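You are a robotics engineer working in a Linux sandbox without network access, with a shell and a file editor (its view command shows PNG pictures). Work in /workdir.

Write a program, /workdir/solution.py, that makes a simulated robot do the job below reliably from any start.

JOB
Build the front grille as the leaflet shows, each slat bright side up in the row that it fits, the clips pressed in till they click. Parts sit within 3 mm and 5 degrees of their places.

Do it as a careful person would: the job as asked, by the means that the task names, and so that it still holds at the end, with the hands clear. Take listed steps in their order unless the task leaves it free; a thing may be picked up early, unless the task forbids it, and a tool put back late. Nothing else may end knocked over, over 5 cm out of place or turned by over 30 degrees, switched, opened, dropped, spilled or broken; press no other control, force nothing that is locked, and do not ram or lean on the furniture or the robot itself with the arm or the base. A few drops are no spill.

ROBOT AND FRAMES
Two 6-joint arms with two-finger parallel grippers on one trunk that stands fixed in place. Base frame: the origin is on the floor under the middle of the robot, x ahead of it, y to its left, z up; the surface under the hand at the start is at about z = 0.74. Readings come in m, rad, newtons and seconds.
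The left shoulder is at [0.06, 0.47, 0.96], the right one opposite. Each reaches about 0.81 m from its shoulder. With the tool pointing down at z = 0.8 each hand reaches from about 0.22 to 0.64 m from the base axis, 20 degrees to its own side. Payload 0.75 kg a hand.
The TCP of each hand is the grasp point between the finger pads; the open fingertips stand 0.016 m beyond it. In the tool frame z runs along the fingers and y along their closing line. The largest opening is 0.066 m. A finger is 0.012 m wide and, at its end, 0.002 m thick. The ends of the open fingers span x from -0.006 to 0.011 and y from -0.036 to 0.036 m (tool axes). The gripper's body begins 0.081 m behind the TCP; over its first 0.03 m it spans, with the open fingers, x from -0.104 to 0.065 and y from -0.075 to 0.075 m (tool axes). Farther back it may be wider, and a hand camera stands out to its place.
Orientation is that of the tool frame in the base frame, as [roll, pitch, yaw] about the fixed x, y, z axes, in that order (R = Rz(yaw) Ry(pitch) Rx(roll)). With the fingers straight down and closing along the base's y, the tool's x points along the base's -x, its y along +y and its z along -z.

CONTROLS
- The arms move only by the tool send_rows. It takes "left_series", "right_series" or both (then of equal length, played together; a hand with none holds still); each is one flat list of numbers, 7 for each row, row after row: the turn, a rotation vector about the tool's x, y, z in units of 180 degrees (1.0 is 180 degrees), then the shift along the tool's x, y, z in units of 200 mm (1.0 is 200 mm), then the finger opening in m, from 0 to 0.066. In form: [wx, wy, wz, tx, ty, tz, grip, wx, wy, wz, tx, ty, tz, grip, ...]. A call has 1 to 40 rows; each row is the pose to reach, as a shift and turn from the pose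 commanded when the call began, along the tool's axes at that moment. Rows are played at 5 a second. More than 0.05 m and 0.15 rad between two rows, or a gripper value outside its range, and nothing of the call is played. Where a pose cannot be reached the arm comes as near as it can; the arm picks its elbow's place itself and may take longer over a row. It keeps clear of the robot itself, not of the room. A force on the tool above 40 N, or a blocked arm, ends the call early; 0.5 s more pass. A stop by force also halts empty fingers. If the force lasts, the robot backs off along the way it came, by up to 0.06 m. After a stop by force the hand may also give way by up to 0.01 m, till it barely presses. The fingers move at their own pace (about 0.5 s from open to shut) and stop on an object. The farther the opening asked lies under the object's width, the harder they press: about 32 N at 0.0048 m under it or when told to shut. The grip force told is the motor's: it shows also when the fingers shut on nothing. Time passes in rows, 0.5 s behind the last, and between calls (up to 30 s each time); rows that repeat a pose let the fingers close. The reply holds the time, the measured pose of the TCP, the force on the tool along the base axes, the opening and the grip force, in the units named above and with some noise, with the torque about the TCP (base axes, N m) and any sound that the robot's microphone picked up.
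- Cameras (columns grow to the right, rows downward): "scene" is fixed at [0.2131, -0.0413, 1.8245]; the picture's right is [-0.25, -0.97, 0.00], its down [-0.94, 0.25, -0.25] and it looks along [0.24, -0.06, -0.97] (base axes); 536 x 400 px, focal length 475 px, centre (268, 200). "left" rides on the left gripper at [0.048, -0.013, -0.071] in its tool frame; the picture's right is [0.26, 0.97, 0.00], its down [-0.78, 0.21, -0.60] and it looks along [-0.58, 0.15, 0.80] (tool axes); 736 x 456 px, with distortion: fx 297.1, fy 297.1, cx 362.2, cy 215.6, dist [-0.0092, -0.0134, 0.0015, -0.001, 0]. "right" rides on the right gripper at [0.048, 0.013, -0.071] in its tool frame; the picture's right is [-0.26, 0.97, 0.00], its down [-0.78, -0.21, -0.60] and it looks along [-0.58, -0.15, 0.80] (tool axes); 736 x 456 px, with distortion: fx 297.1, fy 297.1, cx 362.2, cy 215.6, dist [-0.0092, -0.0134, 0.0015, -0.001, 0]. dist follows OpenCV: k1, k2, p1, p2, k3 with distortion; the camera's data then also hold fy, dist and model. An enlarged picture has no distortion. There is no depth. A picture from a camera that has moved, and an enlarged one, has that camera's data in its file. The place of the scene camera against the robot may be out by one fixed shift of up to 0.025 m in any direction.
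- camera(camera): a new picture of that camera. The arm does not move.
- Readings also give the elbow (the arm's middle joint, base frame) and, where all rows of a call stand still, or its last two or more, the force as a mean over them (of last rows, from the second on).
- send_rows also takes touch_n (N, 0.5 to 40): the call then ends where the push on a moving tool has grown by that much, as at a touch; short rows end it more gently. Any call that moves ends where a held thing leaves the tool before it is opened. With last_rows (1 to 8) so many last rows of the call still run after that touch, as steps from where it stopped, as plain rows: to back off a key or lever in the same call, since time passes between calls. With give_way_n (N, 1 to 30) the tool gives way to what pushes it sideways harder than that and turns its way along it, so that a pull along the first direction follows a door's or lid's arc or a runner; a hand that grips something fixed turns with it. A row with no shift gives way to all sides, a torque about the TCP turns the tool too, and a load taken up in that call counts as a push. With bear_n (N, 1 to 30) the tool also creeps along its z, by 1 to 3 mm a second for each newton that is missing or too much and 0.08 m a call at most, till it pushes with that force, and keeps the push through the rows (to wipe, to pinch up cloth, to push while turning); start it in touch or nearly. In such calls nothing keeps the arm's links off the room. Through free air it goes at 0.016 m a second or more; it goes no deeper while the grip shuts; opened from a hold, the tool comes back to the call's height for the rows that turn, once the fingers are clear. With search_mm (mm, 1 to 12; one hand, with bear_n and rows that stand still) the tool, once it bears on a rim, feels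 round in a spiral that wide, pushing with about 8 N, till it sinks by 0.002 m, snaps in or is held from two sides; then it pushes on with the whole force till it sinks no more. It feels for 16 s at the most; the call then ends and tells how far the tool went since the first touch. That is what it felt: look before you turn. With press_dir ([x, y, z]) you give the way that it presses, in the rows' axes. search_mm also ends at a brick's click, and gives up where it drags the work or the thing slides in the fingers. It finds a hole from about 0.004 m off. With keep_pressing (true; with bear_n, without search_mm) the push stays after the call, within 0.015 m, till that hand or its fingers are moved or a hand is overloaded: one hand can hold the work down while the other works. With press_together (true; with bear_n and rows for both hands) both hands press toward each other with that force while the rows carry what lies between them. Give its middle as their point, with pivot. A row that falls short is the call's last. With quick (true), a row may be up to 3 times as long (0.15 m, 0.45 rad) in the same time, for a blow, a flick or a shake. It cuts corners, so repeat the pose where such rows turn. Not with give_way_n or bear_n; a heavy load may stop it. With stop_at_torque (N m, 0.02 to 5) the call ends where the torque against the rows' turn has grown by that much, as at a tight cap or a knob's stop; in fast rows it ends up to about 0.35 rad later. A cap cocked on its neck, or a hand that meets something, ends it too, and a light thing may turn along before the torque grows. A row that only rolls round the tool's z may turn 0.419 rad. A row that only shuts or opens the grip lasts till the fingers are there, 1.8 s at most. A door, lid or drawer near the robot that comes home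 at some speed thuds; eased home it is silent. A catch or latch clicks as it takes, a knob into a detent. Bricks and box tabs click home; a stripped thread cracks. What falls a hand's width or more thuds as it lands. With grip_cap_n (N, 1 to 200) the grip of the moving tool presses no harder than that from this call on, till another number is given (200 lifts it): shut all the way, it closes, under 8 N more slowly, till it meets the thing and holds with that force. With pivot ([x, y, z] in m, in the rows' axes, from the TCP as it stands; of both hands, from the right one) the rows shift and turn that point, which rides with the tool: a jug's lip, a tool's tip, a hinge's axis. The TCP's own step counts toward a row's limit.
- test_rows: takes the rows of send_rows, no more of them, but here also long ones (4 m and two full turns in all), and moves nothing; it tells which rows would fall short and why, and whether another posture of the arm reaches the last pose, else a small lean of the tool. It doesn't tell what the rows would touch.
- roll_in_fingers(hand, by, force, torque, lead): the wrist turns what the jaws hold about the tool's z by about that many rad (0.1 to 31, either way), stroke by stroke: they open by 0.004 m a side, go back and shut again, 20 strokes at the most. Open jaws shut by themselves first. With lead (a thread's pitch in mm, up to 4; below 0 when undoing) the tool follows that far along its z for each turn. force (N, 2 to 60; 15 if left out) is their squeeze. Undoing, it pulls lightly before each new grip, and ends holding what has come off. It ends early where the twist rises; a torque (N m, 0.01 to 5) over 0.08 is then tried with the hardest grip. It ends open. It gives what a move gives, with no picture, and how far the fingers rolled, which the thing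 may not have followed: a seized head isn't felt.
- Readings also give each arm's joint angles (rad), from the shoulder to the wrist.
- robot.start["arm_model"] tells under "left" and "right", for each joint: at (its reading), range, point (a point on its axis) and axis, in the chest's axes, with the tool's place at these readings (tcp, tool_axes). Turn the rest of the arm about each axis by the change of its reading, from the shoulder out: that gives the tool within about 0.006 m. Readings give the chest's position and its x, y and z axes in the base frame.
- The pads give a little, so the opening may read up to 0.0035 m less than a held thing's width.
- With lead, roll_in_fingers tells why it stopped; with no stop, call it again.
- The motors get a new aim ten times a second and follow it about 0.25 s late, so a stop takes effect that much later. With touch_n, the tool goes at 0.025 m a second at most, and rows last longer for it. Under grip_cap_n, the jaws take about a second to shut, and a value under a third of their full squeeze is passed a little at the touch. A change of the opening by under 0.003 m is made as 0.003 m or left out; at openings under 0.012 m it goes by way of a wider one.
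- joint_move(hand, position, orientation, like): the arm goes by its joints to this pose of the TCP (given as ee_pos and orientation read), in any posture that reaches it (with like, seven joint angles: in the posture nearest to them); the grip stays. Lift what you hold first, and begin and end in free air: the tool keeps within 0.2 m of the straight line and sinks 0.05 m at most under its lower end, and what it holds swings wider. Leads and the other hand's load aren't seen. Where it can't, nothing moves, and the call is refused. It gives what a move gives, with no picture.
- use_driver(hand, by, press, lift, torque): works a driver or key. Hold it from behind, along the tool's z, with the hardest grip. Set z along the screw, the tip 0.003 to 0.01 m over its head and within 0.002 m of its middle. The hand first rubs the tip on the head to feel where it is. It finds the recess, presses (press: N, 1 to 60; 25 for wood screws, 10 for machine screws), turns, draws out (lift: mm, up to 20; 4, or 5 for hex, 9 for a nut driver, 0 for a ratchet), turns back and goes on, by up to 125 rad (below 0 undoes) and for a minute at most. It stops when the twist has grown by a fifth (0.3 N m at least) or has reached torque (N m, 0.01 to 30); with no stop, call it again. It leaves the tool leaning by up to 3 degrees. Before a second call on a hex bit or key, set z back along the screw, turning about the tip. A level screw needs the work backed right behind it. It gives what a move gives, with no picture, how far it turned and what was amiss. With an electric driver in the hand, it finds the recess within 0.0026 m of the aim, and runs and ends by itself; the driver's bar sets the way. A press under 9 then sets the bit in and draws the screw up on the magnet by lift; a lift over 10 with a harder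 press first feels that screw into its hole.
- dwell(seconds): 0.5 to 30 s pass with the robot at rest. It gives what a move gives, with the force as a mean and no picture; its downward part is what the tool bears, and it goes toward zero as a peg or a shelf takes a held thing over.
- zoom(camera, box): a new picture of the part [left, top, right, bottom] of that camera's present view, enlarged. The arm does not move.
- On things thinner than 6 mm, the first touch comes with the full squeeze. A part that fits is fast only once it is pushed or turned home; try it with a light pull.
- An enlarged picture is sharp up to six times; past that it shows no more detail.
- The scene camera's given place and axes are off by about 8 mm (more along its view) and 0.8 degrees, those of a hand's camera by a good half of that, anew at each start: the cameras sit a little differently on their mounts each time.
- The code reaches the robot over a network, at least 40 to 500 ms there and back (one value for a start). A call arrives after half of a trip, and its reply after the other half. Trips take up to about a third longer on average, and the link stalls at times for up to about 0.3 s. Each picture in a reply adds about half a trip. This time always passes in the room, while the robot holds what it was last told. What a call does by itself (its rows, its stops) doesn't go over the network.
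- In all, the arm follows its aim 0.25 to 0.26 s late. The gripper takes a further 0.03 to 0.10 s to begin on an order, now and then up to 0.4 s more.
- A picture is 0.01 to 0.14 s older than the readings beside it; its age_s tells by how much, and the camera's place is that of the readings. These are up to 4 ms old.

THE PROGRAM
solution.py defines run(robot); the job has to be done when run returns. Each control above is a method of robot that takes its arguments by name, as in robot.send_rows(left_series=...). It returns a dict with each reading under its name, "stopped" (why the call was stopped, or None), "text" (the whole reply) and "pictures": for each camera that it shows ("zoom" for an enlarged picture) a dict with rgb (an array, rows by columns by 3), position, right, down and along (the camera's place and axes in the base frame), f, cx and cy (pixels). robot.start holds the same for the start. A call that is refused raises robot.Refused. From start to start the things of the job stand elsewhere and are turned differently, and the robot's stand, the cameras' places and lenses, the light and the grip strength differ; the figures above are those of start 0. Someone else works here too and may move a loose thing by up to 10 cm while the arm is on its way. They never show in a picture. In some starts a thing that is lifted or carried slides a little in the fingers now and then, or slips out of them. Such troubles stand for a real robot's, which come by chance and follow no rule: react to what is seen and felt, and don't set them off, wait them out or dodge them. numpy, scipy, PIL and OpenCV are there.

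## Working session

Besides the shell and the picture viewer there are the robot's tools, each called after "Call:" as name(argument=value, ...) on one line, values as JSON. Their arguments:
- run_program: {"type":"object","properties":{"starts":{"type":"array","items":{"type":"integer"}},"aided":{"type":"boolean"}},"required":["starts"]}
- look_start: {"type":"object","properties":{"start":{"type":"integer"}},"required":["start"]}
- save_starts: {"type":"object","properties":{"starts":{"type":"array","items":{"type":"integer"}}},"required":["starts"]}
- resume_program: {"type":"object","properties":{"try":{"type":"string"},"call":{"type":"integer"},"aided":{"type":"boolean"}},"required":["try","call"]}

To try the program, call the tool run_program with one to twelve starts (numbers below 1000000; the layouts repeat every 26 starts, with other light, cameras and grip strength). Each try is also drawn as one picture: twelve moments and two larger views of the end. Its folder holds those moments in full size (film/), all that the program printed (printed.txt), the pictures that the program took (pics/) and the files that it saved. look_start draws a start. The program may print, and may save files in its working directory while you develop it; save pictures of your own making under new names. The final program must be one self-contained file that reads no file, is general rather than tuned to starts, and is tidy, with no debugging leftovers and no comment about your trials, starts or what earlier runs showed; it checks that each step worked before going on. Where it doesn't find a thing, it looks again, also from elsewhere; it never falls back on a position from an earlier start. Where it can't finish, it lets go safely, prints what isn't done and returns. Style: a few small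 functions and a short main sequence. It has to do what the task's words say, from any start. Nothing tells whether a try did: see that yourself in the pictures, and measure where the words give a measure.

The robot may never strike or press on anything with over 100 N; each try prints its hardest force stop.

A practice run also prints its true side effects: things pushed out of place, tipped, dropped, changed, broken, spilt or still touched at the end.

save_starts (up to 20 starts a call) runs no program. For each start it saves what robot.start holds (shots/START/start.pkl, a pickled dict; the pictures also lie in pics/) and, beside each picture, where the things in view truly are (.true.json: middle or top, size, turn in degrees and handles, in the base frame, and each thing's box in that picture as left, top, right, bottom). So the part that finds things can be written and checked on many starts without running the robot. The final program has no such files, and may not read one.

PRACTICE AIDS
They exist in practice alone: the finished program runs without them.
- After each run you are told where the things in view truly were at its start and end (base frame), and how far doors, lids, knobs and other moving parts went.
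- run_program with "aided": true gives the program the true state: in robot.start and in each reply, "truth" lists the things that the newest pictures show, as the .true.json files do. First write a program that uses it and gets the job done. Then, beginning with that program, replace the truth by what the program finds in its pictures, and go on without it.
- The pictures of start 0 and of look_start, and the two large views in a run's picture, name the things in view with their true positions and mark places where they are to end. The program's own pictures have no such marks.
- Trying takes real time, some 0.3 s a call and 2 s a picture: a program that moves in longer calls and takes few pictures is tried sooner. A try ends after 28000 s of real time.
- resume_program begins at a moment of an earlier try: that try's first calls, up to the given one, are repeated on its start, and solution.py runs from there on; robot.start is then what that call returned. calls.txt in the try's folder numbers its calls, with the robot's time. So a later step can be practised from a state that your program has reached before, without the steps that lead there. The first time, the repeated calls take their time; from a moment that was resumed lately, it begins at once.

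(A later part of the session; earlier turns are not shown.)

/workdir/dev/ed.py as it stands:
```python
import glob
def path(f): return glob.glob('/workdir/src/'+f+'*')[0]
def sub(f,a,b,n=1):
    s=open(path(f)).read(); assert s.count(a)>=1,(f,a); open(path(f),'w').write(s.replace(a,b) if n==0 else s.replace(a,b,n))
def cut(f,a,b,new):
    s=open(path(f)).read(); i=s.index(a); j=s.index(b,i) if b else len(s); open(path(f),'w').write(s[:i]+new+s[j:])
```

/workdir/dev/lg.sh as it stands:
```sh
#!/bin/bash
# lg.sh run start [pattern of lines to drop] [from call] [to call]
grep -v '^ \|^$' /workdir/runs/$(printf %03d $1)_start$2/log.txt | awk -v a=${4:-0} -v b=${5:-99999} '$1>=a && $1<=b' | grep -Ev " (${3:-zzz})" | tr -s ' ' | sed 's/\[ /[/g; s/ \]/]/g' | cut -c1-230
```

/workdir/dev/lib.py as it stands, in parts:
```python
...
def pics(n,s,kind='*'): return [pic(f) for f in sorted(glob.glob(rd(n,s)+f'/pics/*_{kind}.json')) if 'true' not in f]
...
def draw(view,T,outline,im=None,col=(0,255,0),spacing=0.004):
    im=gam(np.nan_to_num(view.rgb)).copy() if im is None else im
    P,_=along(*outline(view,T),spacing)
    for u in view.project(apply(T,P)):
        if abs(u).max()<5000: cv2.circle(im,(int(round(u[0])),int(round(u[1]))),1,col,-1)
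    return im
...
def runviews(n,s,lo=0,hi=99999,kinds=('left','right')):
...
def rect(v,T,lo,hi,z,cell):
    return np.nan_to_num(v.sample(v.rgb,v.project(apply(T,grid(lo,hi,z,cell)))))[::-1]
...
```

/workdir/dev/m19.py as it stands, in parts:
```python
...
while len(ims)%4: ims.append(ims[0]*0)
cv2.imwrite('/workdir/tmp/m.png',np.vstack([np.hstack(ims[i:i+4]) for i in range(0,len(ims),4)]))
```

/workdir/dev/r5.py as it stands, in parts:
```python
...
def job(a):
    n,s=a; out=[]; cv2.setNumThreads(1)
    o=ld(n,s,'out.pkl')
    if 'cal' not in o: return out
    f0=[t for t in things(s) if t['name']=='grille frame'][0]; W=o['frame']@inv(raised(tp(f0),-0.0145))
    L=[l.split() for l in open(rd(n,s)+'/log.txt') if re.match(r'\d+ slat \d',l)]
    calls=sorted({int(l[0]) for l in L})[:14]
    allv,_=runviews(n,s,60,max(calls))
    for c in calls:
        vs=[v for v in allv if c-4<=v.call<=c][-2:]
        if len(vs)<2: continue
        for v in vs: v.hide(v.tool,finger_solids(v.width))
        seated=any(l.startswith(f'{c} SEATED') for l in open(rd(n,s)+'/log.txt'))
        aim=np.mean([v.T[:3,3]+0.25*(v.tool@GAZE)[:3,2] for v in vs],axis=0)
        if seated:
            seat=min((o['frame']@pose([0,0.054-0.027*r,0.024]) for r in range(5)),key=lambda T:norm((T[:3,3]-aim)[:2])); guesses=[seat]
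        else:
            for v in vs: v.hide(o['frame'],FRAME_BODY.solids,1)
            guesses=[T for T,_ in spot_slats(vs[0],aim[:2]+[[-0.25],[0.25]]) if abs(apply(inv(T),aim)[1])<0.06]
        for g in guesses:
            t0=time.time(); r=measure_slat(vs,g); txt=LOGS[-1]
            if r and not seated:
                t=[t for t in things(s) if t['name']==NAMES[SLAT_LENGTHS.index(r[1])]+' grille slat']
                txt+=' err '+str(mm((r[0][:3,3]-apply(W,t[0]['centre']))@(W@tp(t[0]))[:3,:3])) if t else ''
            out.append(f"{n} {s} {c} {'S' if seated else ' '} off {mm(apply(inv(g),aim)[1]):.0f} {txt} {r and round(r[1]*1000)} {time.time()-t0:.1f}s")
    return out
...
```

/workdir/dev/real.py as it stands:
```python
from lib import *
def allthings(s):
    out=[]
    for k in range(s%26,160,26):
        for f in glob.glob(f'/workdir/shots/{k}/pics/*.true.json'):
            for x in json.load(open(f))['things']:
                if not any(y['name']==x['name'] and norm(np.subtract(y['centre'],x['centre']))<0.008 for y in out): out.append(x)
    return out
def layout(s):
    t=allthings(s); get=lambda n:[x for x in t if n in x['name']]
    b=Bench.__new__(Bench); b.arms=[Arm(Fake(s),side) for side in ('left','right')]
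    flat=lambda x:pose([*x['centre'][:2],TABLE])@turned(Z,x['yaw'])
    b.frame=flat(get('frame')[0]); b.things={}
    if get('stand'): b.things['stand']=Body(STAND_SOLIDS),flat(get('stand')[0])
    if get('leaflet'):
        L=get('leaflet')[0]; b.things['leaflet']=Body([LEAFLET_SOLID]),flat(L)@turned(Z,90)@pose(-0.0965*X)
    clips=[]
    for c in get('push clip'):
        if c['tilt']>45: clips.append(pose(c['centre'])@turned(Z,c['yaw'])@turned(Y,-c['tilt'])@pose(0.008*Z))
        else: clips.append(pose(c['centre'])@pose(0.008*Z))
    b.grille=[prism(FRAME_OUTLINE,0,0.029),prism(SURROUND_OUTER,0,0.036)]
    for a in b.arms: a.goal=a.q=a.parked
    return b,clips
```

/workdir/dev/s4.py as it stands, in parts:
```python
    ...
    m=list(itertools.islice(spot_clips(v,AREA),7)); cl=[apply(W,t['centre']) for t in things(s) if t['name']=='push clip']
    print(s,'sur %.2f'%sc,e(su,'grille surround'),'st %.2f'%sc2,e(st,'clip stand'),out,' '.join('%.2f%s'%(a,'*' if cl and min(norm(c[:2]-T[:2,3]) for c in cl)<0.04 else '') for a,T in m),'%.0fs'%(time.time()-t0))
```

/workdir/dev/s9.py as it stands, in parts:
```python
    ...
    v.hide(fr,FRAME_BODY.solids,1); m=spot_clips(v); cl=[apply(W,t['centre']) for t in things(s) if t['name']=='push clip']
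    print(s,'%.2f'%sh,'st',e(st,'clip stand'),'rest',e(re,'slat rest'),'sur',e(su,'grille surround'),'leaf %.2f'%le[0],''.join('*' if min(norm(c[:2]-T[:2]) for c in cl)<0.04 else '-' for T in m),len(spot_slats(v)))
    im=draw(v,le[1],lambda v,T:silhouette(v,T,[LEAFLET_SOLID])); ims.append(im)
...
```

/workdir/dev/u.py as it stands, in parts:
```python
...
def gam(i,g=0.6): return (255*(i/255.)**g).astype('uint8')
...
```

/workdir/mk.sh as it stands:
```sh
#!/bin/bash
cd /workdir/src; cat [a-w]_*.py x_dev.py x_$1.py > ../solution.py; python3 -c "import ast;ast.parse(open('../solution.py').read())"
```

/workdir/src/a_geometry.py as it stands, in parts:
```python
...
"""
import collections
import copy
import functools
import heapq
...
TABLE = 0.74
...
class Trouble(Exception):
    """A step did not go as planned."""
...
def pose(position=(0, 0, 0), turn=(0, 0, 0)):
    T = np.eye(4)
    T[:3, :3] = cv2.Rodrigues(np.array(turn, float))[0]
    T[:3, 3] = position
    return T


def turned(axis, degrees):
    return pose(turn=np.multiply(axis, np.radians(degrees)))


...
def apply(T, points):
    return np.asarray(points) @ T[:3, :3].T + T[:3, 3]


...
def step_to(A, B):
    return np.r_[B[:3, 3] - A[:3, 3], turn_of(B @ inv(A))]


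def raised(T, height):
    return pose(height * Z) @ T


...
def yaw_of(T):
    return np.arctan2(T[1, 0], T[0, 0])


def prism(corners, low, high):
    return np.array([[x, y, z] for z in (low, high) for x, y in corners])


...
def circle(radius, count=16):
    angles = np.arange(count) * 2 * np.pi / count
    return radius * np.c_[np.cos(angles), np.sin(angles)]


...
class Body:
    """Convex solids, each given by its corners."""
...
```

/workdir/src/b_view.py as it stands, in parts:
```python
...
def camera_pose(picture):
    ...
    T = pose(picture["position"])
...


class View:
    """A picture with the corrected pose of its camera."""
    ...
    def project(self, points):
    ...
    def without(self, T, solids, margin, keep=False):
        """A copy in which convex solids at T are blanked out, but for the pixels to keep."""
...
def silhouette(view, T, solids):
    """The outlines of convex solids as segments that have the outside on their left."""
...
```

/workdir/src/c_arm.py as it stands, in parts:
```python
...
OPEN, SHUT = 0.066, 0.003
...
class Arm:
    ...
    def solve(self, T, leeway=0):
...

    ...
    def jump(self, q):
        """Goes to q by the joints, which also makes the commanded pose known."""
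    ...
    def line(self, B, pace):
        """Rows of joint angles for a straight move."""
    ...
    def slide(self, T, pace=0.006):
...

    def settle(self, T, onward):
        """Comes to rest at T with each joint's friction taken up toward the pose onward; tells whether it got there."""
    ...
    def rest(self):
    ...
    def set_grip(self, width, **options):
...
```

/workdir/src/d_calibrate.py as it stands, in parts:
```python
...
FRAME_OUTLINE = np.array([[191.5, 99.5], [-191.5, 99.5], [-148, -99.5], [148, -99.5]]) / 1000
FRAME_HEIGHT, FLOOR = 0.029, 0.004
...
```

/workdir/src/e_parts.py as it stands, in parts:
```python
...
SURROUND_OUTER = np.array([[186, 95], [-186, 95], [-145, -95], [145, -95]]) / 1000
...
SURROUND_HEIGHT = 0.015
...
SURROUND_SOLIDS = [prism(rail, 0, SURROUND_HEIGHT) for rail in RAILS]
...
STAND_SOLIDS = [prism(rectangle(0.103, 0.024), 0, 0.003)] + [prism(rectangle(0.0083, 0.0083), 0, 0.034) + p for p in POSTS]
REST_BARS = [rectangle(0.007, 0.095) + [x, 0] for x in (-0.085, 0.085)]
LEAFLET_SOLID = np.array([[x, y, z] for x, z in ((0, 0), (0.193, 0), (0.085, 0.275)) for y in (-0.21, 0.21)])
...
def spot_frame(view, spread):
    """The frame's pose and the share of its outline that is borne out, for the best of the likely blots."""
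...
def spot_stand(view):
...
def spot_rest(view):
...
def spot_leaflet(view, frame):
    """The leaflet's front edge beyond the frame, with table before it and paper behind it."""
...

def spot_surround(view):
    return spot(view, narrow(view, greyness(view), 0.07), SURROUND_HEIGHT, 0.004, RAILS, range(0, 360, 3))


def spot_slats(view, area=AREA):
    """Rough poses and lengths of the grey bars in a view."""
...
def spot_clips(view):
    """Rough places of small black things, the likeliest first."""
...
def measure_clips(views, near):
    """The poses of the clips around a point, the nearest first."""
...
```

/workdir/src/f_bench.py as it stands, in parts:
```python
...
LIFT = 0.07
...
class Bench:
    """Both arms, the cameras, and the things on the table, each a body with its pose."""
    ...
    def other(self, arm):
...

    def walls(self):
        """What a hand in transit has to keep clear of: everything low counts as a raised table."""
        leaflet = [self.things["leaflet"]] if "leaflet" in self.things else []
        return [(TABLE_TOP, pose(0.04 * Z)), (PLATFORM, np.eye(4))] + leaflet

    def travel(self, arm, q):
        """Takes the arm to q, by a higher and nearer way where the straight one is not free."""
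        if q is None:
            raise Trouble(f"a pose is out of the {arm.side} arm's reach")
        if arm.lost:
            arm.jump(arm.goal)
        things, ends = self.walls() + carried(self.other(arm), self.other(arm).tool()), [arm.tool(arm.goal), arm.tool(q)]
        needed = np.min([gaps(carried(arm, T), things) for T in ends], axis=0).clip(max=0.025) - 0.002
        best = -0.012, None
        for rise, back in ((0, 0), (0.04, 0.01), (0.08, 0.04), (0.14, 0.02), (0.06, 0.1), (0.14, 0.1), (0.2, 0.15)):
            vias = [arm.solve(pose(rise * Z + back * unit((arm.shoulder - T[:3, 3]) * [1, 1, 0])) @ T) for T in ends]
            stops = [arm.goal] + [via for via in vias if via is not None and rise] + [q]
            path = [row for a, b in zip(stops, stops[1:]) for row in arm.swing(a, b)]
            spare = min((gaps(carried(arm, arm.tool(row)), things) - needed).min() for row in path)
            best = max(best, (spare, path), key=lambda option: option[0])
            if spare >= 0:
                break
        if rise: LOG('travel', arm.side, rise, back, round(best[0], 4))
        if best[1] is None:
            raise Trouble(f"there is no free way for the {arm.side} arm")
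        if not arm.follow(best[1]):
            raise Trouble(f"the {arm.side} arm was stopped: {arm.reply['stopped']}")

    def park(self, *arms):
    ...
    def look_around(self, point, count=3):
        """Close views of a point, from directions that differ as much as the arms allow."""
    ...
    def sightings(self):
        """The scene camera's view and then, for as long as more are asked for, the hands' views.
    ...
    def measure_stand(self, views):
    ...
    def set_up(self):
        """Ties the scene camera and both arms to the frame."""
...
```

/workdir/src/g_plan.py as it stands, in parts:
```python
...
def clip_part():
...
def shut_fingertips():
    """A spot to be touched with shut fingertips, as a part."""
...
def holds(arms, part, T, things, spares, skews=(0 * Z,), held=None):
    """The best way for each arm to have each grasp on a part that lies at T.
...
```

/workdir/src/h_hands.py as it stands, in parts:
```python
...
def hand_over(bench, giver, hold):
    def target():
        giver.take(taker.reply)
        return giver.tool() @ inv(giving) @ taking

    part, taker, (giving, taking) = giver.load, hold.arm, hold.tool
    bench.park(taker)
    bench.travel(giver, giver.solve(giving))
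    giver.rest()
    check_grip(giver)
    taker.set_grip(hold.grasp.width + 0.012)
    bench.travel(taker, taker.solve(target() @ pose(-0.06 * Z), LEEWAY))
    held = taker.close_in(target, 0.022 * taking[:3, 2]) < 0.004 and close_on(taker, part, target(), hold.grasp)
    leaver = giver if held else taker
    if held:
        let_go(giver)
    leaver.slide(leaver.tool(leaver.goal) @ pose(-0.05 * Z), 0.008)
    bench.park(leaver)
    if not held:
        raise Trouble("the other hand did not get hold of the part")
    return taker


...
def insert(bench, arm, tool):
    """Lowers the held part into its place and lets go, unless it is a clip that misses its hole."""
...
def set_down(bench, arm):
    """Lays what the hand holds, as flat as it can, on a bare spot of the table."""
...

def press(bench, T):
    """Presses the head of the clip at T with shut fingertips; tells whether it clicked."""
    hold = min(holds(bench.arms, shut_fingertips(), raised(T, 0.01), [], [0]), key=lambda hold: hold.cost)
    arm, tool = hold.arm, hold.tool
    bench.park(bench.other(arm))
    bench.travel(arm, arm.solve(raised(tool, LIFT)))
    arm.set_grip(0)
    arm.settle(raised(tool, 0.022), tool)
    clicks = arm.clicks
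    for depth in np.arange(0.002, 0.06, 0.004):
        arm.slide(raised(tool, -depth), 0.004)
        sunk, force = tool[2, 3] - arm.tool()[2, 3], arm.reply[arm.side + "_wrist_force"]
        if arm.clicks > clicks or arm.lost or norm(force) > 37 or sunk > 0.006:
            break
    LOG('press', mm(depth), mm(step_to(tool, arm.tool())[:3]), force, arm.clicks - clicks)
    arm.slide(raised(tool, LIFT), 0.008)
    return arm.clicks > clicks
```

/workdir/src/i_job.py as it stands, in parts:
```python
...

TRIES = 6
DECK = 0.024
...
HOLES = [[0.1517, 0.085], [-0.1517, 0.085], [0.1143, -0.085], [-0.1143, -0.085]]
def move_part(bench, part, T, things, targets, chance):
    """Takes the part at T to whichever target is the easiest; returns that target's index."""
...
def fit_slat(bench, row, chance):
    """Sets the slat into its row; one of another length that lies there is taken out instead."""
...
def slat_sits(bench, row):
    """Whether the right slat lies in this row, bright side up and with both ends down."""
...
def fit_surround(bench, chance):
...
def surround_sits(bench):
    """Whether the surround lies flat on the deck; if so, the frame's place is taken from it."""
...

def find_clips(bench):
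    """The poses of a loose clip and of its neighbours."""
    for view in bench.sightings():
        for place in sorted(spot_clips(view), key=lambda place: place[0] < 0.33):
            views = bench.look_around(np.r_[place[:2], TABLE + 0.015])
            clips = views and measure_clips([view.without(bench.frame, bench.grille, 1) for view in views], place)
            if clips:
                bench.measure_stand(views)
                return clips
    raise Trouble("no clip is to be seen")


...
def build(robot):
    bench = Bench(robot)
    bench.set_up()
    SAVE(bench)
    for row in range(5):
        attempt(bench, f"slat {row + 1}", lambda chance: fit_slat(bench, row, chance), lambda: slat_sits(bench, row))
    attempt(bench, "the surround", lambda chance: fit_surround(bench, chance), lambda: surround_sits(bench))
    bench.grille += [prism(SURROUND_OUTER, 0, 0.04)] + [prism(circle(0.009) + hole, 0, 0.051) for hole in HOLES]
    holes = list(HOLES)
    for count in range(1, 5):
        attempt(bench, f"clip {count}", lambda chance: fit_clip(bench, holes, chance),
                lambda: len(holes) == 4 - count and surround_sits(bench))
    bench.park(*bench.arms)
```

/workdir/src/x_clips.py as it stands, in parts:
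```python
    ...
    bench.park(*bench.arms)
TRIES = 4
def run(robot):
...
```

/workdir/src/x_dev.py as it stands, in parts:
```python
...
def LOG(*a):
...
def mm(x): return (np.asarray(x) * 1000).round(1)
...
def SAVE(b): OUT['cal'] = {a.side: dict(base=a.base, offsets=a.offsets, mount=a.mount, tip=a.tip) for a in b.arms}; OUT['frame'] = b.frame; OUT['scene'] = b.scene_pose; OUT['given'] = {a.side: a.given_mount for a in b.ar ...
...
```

```bash
cd /workdir && cat > dev/m22.py <<'E'
from real import *
import warnings; warnings.simplefilter('ignore')
def ov(n,s):
    ps=pics(n,s,'zoom')[:4]; a,b,c,d=(p['rgb'] for p in ps)
    return View(dict(ps[0],rgb=np.vstack([np.hstack([a,b]),np.hstack([c,d])])),camera_pose(pics(n,s,'scene')[0]))
ims=[]
for n,s in eval(sys.argv[1]):
    v=ov(n,s); t=allthings(s); get=lambda k:[x for x in t if k in x['name']]
    t0=time.time(); seen,share=spot_frame(v,[0.01,0.01,0.03,0.01,0.01,0.05]); dt=time.time()-t0
    frame=pose([*seen[:2,3],TABLE],yaw_of(seen)*Z); v.T=frame@inv(seen)@v.T
    F=get('frame')[0]; Ft=pose([*F['centre'][:2],TABLE])@turned(Z,F['yaw']); C=Ft@inv(frame)
    def err(T,k): 
        p=apply(C,T[:3,3]); return min((round(1000*norm(p[:2]-x['centre'][:2])) for x in get(k)),default=-1)
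    st,rs,lf,su=spot_stand(v),spot_rest(v),spot_leaflet(v,frame),spot_surround(v)
    w=v.without(frame,[prism(FRAME_OUTLINE,0,FRAME_HEIGHT)],1)
    sl=spot_slats(w.without(su[1],SURROUND_SOLIDS,6) if su[0]>0.45 else w); cl=spot_clips(w)
    print(s,'%.1fs frame %.2f'%(dt,share),mm(step_to(frame,Ft)[[0,1,5]]),'stand %.2f'%st[0],err(st[1],'stand'),'rest %.2f'%rs[0],err(rs[1],'rest'),'leaf %.2f'%lf[0],'sur %.2f'%su[0],err(su[1],'surround'),
          'slats',[(err(T,'grille slat'),round(1000*L)) for T,L in sl],'clips',[err(pose(p),'push clip') for p in cl])
    im=draw(v,frame,frame_edges)
    for (sc,T),S,col in ((st,STAND_SOLIDS,(255,0,0)),(rs,[prism(b,0,0.012) for b in REST_BARS],(0,255,255)),(lf,[LEAFLET_SOLID],(255,0,255)),(su,SURROUND_SOLIDS,(0,0,255))):
        if sc>0.15: im=draw(v,T,lambda v,T:silhouette(v,T,S),im,col,0.008)
    for T,L in sl: cv2.line(im,*[tuple(int(a) for a in v.project(apply(T,k*L/2*X))) for k in (1,-1)],(0,255,0),1)
    for p in cl: cv2.circle(im,tuple(int(a) for a in v.project(p)),12,(255,0,0),2)
    im=cv2.resize(im,(640,478),interpolation=cv2.INTER_AREA); cv2.putText(im,str(s),(5,20),0,0.7,(255,0,0),2); ims.append(im)
while len(ims)%3: ims.append(ims[0]*0)
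cv2.imwrite('/workdir/tmp/m.png',np.vstack([np.hstack(ims[i:i+3]) for i in range(0,len(ims),3)])[...,::-1])
E
cd dev && python3 m22.py "[(41,129),(41,124),(37,49)]+[(42,s) for s in (107,109,111,112,135,140,145,151,154)]"
```

```text
129 0.8s frame 0.96 [-23.3  -1.5   4.4] stand 0.77 3 rest 0.09 1099 leaf 0.70 sur 0.78 6 slats [] clips [18, 695, 26, 17, 466, 222]
124 0.8s frame 0.99 [-5.2  4.5 -2.1] stand 0.70 6 rest 0.22 8 leaf 0.26 sur 0.61 3 slats [(9, 294), (4, 307), (5, 318), (5, 330), (5, 284)] clips [24, 11, 7, 17, 326, 348]
49 0.8s frame 0.86 [ 5.2 21.3 15.8] stand 0.46 5 rest 0.18 30 leaf 0.49 sur 0.78 6 slats [(3, 345), (5, 338), (3, 322), (19, 297), (3, 298), (274, 215)] clips [362, 489, 258, 31, 258, 340]
107 0.8s frame 1.00 [ 9.5  4.3 11.6] stand 0.78 4 rest 0.25 8 leaf 0.79 sur 0.70 0 slats [(11, 293), (0, 309), (5, 325), (0, 333)] clips [27, 11, 394, 22, 15, 693]
109 0.8s frame 1.00 [14.5 18.5 13.5] stand 0.76 4 rest 0.20 2 leaf 0.34 sur 0.70 0 slats [(4, 314), (4, 327), (5, 304), (4, 293), (4, 339)] clips [24, 23, 24, 29, 401, 386]
111 0.7s frame 1.00 [ 7.5 10.9 13.4] stand 0.84 3 rest 0.19 5 leaf 0.56 sur 0.83 1 slats [(4, 338), (4, 315), (4, 293), (3, 328), (4, 291)] clips [14, 15, 15, 308, 657, 21]
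112 0.9s frame 1.00 [  1.2 -17.6 -14.1] stand 0.74 1 rest 0.35 2 leaf 0.91 sur 0.70 4 slats [(13, 294), (4, 334), (3, 285)] clips [20, 21, 4, 11, 489, 302]
135 0.8s frame 0.71 [ 1.8 -4.1  6. ] stand 0.81 5 rest 0.08 349 leaf 0.88 sur 0.83 3 slats [] clips [27, 25, 23, 15, 165, 237]
140 0.9s frame 1.00 [ -3.2 -10.4  11.6] stand 0.82 4 rest 0.18 4 leaf 0.92 sur 0.86 4 slats [(10, 297), (6, 334)] clips [15, 16, 24, 253, 428, 464]
145 0.9s frame 0.77 [ 3.3 28.3 19.8] stand 0.79 3 rest 0.14 24 leaf 0.81 sur 0.75 2 slats [(10, 287), (9, 262), (16, 285), (23, 284), (5, 273)] clips [22, 23, 6, 550, 300, 526]
151 0.8s frame 1.00 [  1.9 -14.5  -5.9] stand 0.78 4 rest 0.25 5 leaf 0.74 sur 0.76 2 slats [(8, 295), (1, 309), (1, 321), (4, 334), (1, 287)] clips [15, 21, 9, 17, 387, 540]
154 0.7s frame 0.99 [ 3.8  2.2 12.2] stand 0.77 3 rest 0.16 21 leaf 0.85 sur 0.68 0 slats [(4, 298), (2, 309), (3, 321), (3, 286), (6, 334)] clips [14, 17, 32, 21, 291, 330]
```

View /workdir/tmp/m.png

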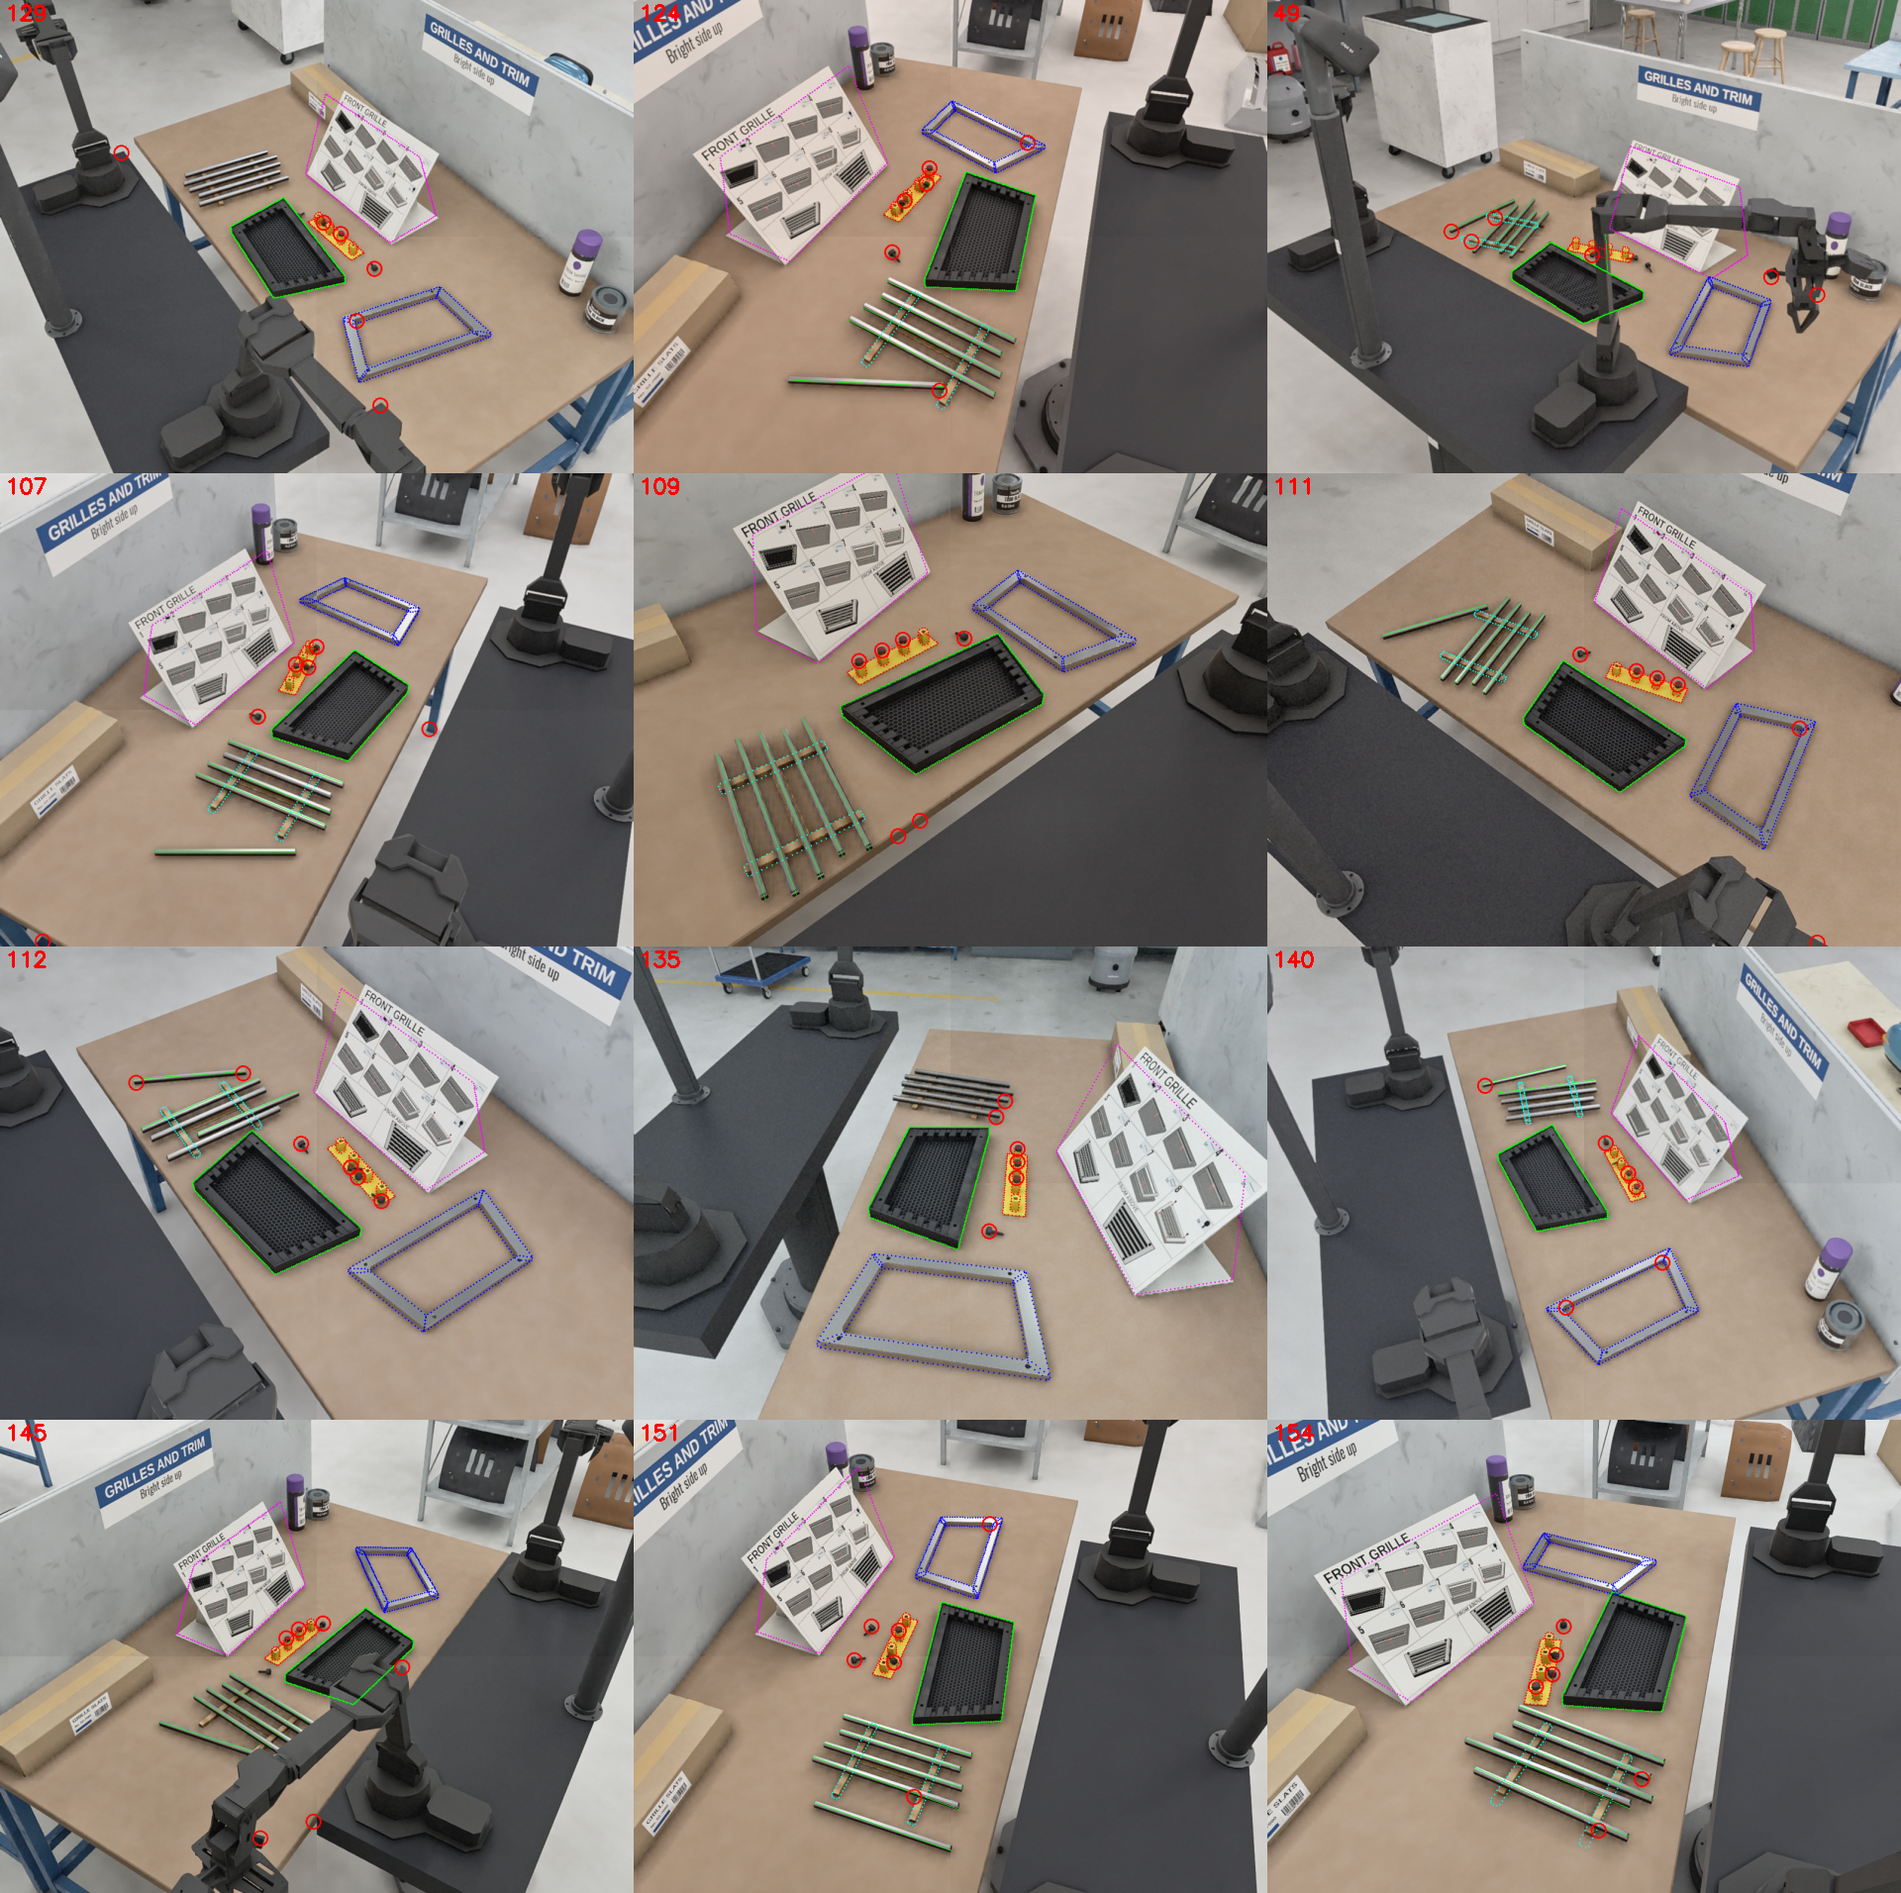

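```bash
cd /workdir && python3 dev/sm.py 37 49 51 | cut -c1-900; for s in 49 51; do dev/lg.sh 37 $s | grep -E "SEATED" | tail -4; done
```

```text
49 23 FRAME MOVED | s1@245 p8/0 p4/0 | s1'@303 p3/0 p1/0 | s2@350 p8/0 T(the fingers did not get hold of the p) | s2'@410 p8/0 T(the fingers did not get hold of the p) | s2''@458 p11/0 p4/0 | s3@519 p6/0 p5/0 | s4@584 p5/0 STOP(the force on the tool passed its) STOP(the force on the tool passed its) STOP(the force on the tool passed its) T(the fingers did not get hold of the p) | s4'@615 p5/0 STOP(the force on the tool passed its) STOP(the force on the tool passed its) STOP(the force on the tool passed its) T(the fingers did not get hold of the p) | s4''@646 p5/0 p4/0 | s5@694 p3/0 p2/0 | S@742 p1/0 p1/0 | c1@784 p9/0 p4/0 click | c2@855 p10/1 p8/1 STOP(the held thing left the tool; th) T(the right arm was stopped: stopped in) | c2'@907 p4/0 p1/0 STOP(the held thing left the tool; th) T(the left arm was stopped: stopped in) | c2''@999 p12/1 p10/1 p1/0 click | c3@1105 p11/1 T(the fingers 
    NOT DONE clip 4 is not in place
51 25 | s1@89 p4/0 p4/0 | s2@137 p3/0 p2/0 | s3@184 p2/0 p4/0 | s4@241 p1/0 p1/0 | s5@288 p0/0 p0/0 | S@335 p0/0 p0/0 | c1@378 p2/0 p1/0 STOP(the held thing left the tool; th) T(the right arm was stopped: stopped in) | c1'@415 p24/1 T(the clip is askew in the fingers) STOP(the held thing left the tool; th)
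    NOT DONE the left arm was stopped: stopped in row 12 (left hand): the held thing left the tool; the commanded pose is now the measured one
784 SEATED [-0.5 0.1 -1.1 -1.6]
855 SEATED [0. 0.2 -1.1 -1.2]
1105 SEATED [-0.8 0.5 -0.8 -1.8]
1404 SEATED [-0.2 0.4 -1.1 -1.6]
241 SEATED [0.8 -0.4 0.5 -0. 3.3 2.6]
288 SEATED [1.2 0.2 0.5 -0. 3.4 1.4]
335 SEATED [-0.4 -0.4 0.5 -0. -3.6 0.]
378 SEATED [-0.5 -0.5 -1.3 -1.3]
```

```bash
cd /workdir && cat > dev/m23.py <<'E'
from lib import *
ims=[]
for n,s,c in eval(sys.argv[1]):
    vs,o=runviews(n,s,c-3,c)
    for v in vs:
        im=gam(rect(v,o['frame'],[-0.21,-0.12],[0.21,0.12],0.039,0.0005)).copy(); cv2.putText(im,f'{n} {s} {v.call}',(5,20),0,0.6,(255,0,0),2); ims.append(im)
while len(ims)%2: ims.append(ims[0]*0)
cv2.imwrite('/workdir/tmp/m.png',np.vstack([np.hstack(ims[i:i+2]) for i in range(0,len(ims),2)])[...,::-1])
E
cd dev; python3 m23.py "[(37,49,1105),(37,49,1404),(37,51,378)]"
```

```text
(no output)
```

View /workdir/tmp/m.png

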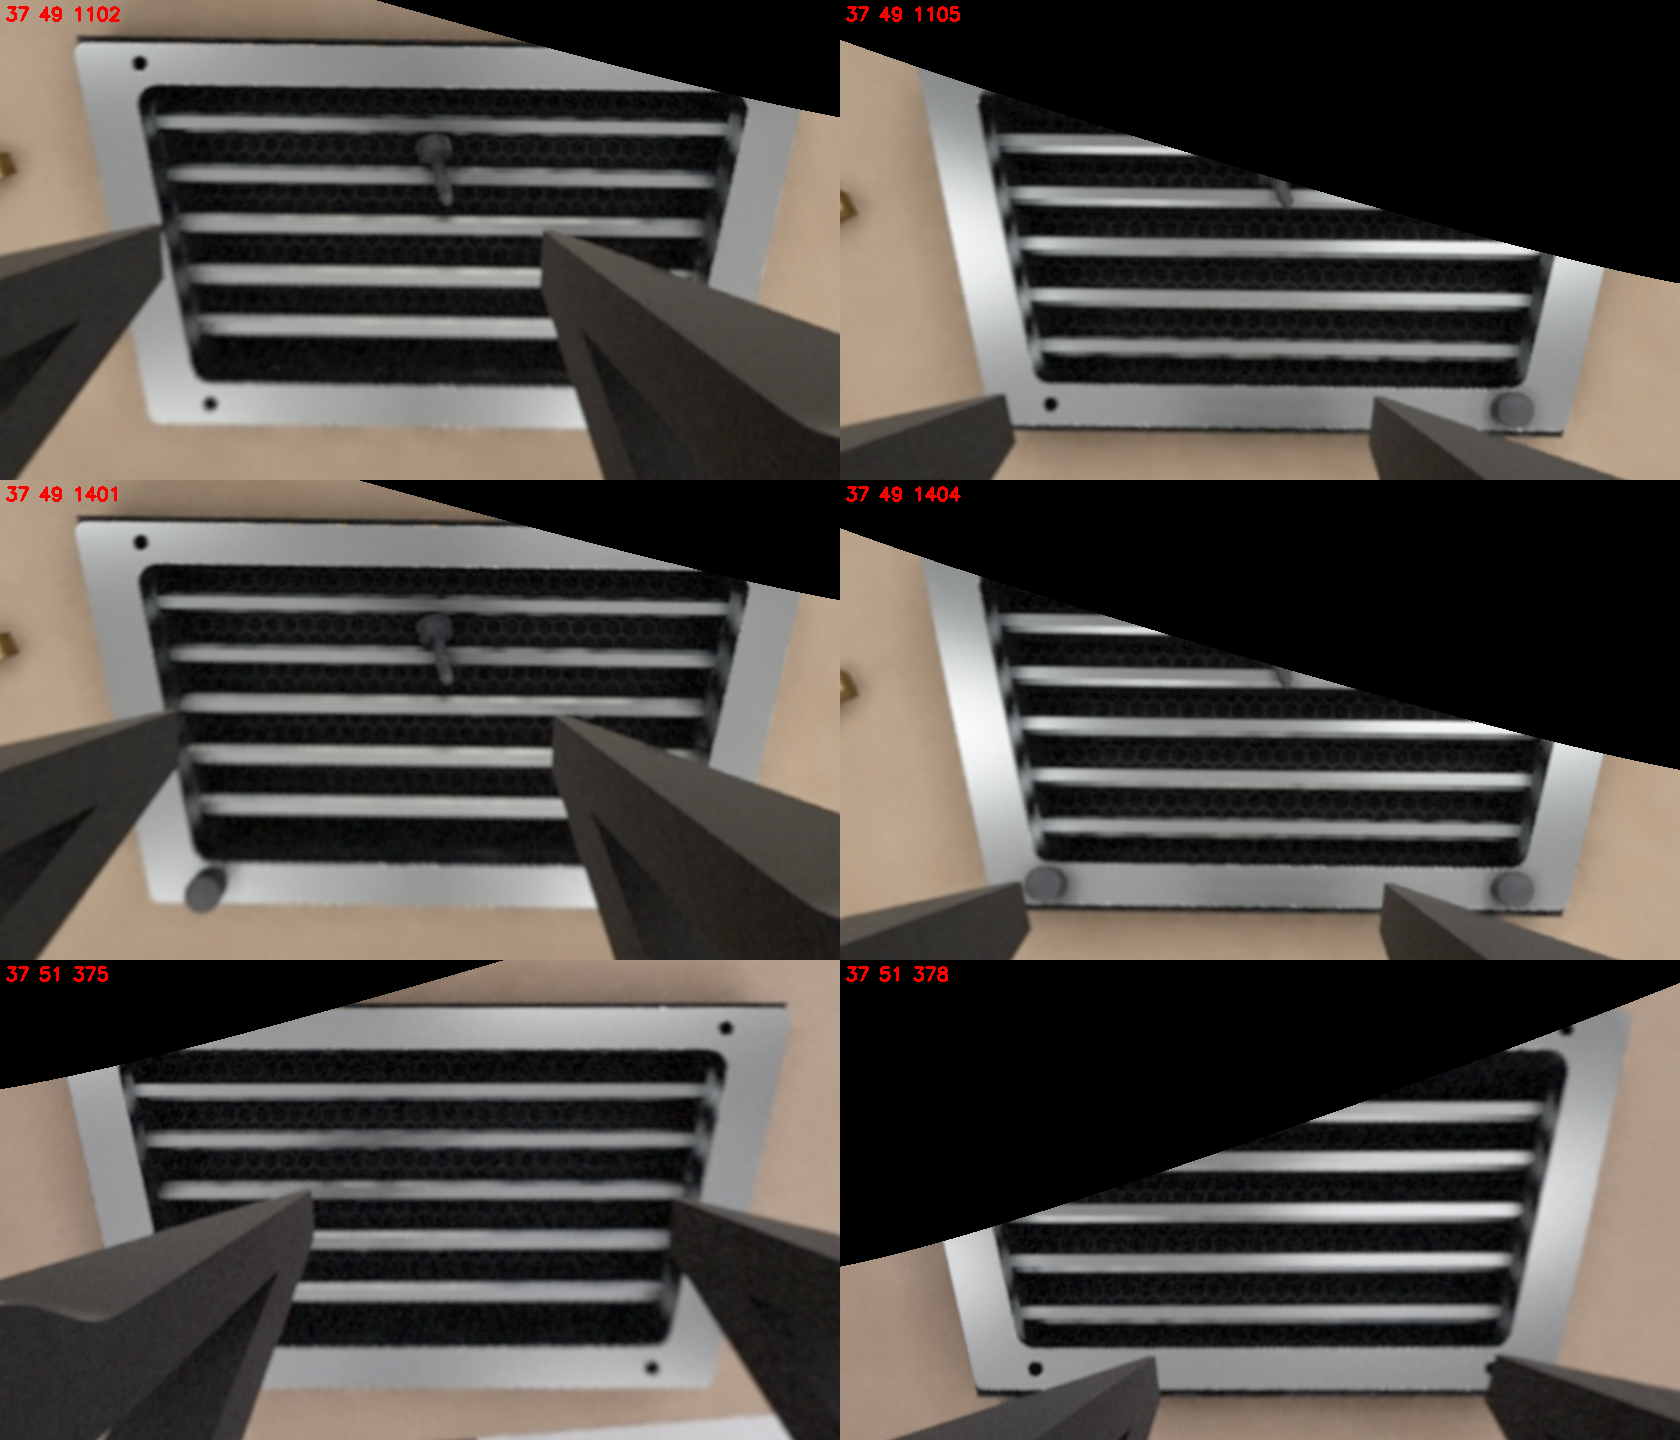

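```bash
cd /workdir && python3 - <<'E'
import sys; sys.path.insert(0,'dev')
from ed import *
sub('a_','import collections\n','import collections\nimport contextlib\n')
sub('f_','''        if arm.lost:
            arm.jump(arm.goal)
''','''        if arm.lost:
            with contextlib.suppress(self.robot.Refused):
                arm.jump(arm.goal)
''')
sub('f_','''    def walls(self):''','''    def clicks(self):
        return sum(arm.clicks for arm in self.arms)

    def walls(self):''')
cut('h_','def press(bench',None,'''def press(bench, T):
    """Presses the head of the clip at T with shut fingertips till it clicks or bears the greatest force."""
    hold = min(holds(bench.arms, shut_fingertips(), raised(T, 0.008), [], [0]), key=lambda hold: hold.cost)
    arm, tool, clicks = hold.arm, hold.tool, bench.clicks()
    bench.park(bench.other(arm))
    bench.travel(arm, arm.solve(raised(tool, LIFT)))
    arm.set_grip(0)
    arm.settle(raised(tool, 0.022), tool)
    for depth in np.arange(0.002, 0.06, 0.004):
        arm.slide(raised(tool, -depth), 0.004)
        sunk, force = tool[2, 3] - arm.tool()[2, 3], arm.reply[arm.side + "_wrist_force"]
        if bench.clicks() > clicks or arm.lost or norm(force) > 37 or sunk > 0.0075:
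            break
    LOG('press', mm(depth), mm(step_to(tool, arm.tool())[:3]), force, bench.clicks() - clicks)
    arm.slide(raised(tool, LIFT), 0.008)
    if bench.clicks() == clicks and sunk > 0.0075:
        raise Trouble("there is no clip in the hole")
''')
cut('i_','def find_clips',None,'''def find_clips(bench, chance):
    """The poses of a loose clip and of its neighbours."""
    for view in bench.sightings():
        for place in sorted(spot_clips(view), key=lambda place: 6 * (place[0] < 0.33) + chance()):
            views = bench.look_around(np.r_[place[:2], TABLE + 0.015])
            clips = views and measure_clips([view.without(bench.frame, bench.grille, 1) for view in views], place)
            if clips:
                bench.measure_stand(views)
                return clips
    raise Trouble("no clip is to be seen")


def fit_clip(bench, holes, chance):
    """Sets a clip into one of the open holes and presses it home."""
    if not surround_sits(bench) and len(holes) == len(HOLES):
        return fit_surround(bench, chance)
    part, clips = clip_part(), sorted(find_clips(bench, chance), key=lambda T: T[2, 2] < 0.99)
    if clips[0][2, 2] > 0.99 and abs(clips[0][2, 3] - TABLE - 0.0335) < 0.003:
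        clips[0][2, 3] = TABLE + 0.0365
    seats, clicks = [pose([*hole, DECK + SURROUND_HEIGHT + 0.004]) for hole in holes], bench.clicks()
    grille = Body([prism(FRAME_OUTLINE, 0, 0.029), prism(SURROUND_OUTER, 0, 0.036)]), bench.frame
    index = move_part(bench, part, clips[0], [grille] + [(part.body, T) for T in clips[1:]],
                      [bench.frame @ seat for seat in seats], chance)
    for count in range(3):
        if bench.clicks() == clicks and (count == 0 or surround_sits(bench)):
            press(bench, bench.frame @ seats[index])
    del holes[index]


def tried(action, *arguments):
    """The action's result; None if it ran into trouble."""
    try:
        return action(*arguments)
    except Trouble as trouble:
        LOG('TROUBLE', trouble)


def free_hand(bench, arm):
    """Raises the hand if it is low, and lays down what it still holds."""
    arm.rest()
    if arm.tool()[2, 3] < TABLE + 0.06:
        arm.slide(raised(arm.tool(), 0.05), 0.008)
    if arm.load and arm.width > SHUT:
        set_down(bench, arm)
    arm.load = None


def attempt(bench, name, work, done):
    """Repeats a step, with more and more chance in its plan, till it is seen to be done."""
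    rng = np.random.default_rng(0)
    bench.earlier = bench.stray = None
    for count in range(TRIES):
        LOG('=====', name, count)
        tried(work, lambda: rng.uniform(0, 3 * count))
        for arm in bench.arms:
            tried(free_hand, bench, arm)
            if arm.load:
                free_hand(bench, arm)
        if tried(done):
            return
    raise Trouble(f"{name} is not in place")


def fit_clips(bench):
    bench.grille += [prism(SURROUND_OUTER, 0, 0.04)] + [prism(circle(0.009) + hole, 0, 0.051) for hole in HOLES]
    holes = list(HOLES)
    for count in range(1, 5):
        attempt(bench, f"clip {count}", lambda chance: fit_clip(bench, holes, chance), lambda: len(holes) == 4 - count)
    if bench.clicks() < 4:
        raise Trouble(f"only {bench.clicks()} clips have clicked")


def build(robot):
    bench = Bench(robot)
    bench.set_up()
    SAVE(bench)
    for row in range(5):
        attempt(bench, f"slat {row + 1}", lambda chance: fit_slat(bench, row, chance), lambda: slat_sits(bench, row))
    attempt(bench, "the surround", lambda chance: fit_surround(bench, chance), lambda: surround_sits(bench))
    fit_clips(bench)
    bench.park(*bench.arms)
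''')
sub('i_','TRIES = 6','TRIES = 8')
cut('x_clips','    bench.grille +=','    bench.park','    fit_clips(bench)\n')
sub('x_clips','TRIES = 4','TRIES = 6')
E
./mk.sh full; cat src/x_res.py dev/mkres.py
```

```text
def restore(robot):
    r = robot.send_rows(left_series=[0, 0, 0, 0, 0, 0, robot.start['left_grip_width']]) if 'left_ee_pos' in robot.start else robot.dwell(seconds=0.5)
    st = dict(r); st['pictures'] = {'scene': dict(rgb=np.zeros(ST['shape']))}
    for side in ('left', 'right'):
        T = pose(r[side + '_ee_pos'], Rotation.from_euler('xyz', r[side + '_orientation']).as_rotvec()) @ ST['given'][side]
        st['pictures'][side] = dict(position=T[:3, 3], right=T[:3, 0], down=T[:3, 1], along=T[:3, 2])
    robot.start = st
    b = Bench.__new__(Bench); b.robot, b.things, b.frame, b.scene_pose = robot, {}, ST['frame'], ST['scene']
    b.arms = [Arm(robot, s) for s in ('left', 'right')]
    for a in b.arms:
        a.__dict__.update(ST['cal'][a.side]); a.jump(a.q)
    SAVE(b)
    return b
def run(robot):
    robot = Tap(robot)
    try: go(restore(robot))
    except Trouble as t: print('NOT DONE', t)
    except Exception:
        import traceback; t = traceback.format_exc(); LOG(t); print(t[-250:])
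    finally:
        OUT['log'] = robot.log; pickle.dump(OUT, open('out.pkl', 'wb'))
# mkres.py run start exp : builds solution.py for resume_program
import sys,base64,zlib,subprocess
from lib import *
n,s,exp=int(sys.argv[1]),int(sys.argv[2]),sys.argv[3]
o=ld(n,s,'out.pkl'); st={k:o[k] for k in('cal','frame','scene')}
if 'given' in o: st['given']=o['given']; st['shape']=o['shape']
else:
    p=pickle.load(open(f'/workdir/shots/{s}/start.pkl','rb')); st['shape']=p['pictures']['scene']['rgb'].shape
    f=Fake(s); f.start=p; st['given']={x:Arm(f,x).given_mount for x in('left','right')}
blob=base64.b64encode(zlib.compress(pickle.dumps(st))).decode()
src=''.join(open(f).read() for f in sorted(glob.glob('/workdir/src/[a-w]_*.py')))+open('/workdir/src/x_dev.py').read()
src+=f'\nimport base64,zlib\nST=pickle.loads(zlib.decompress(base64.b64decode("{blob}")))\n'+open('/workdir/src/x_res.py').read()+open(f'/workdir/src/x_{exp}.py').read()
compile(src,'s','exec'); open('/workdir/solution.py','w').write(src)
```

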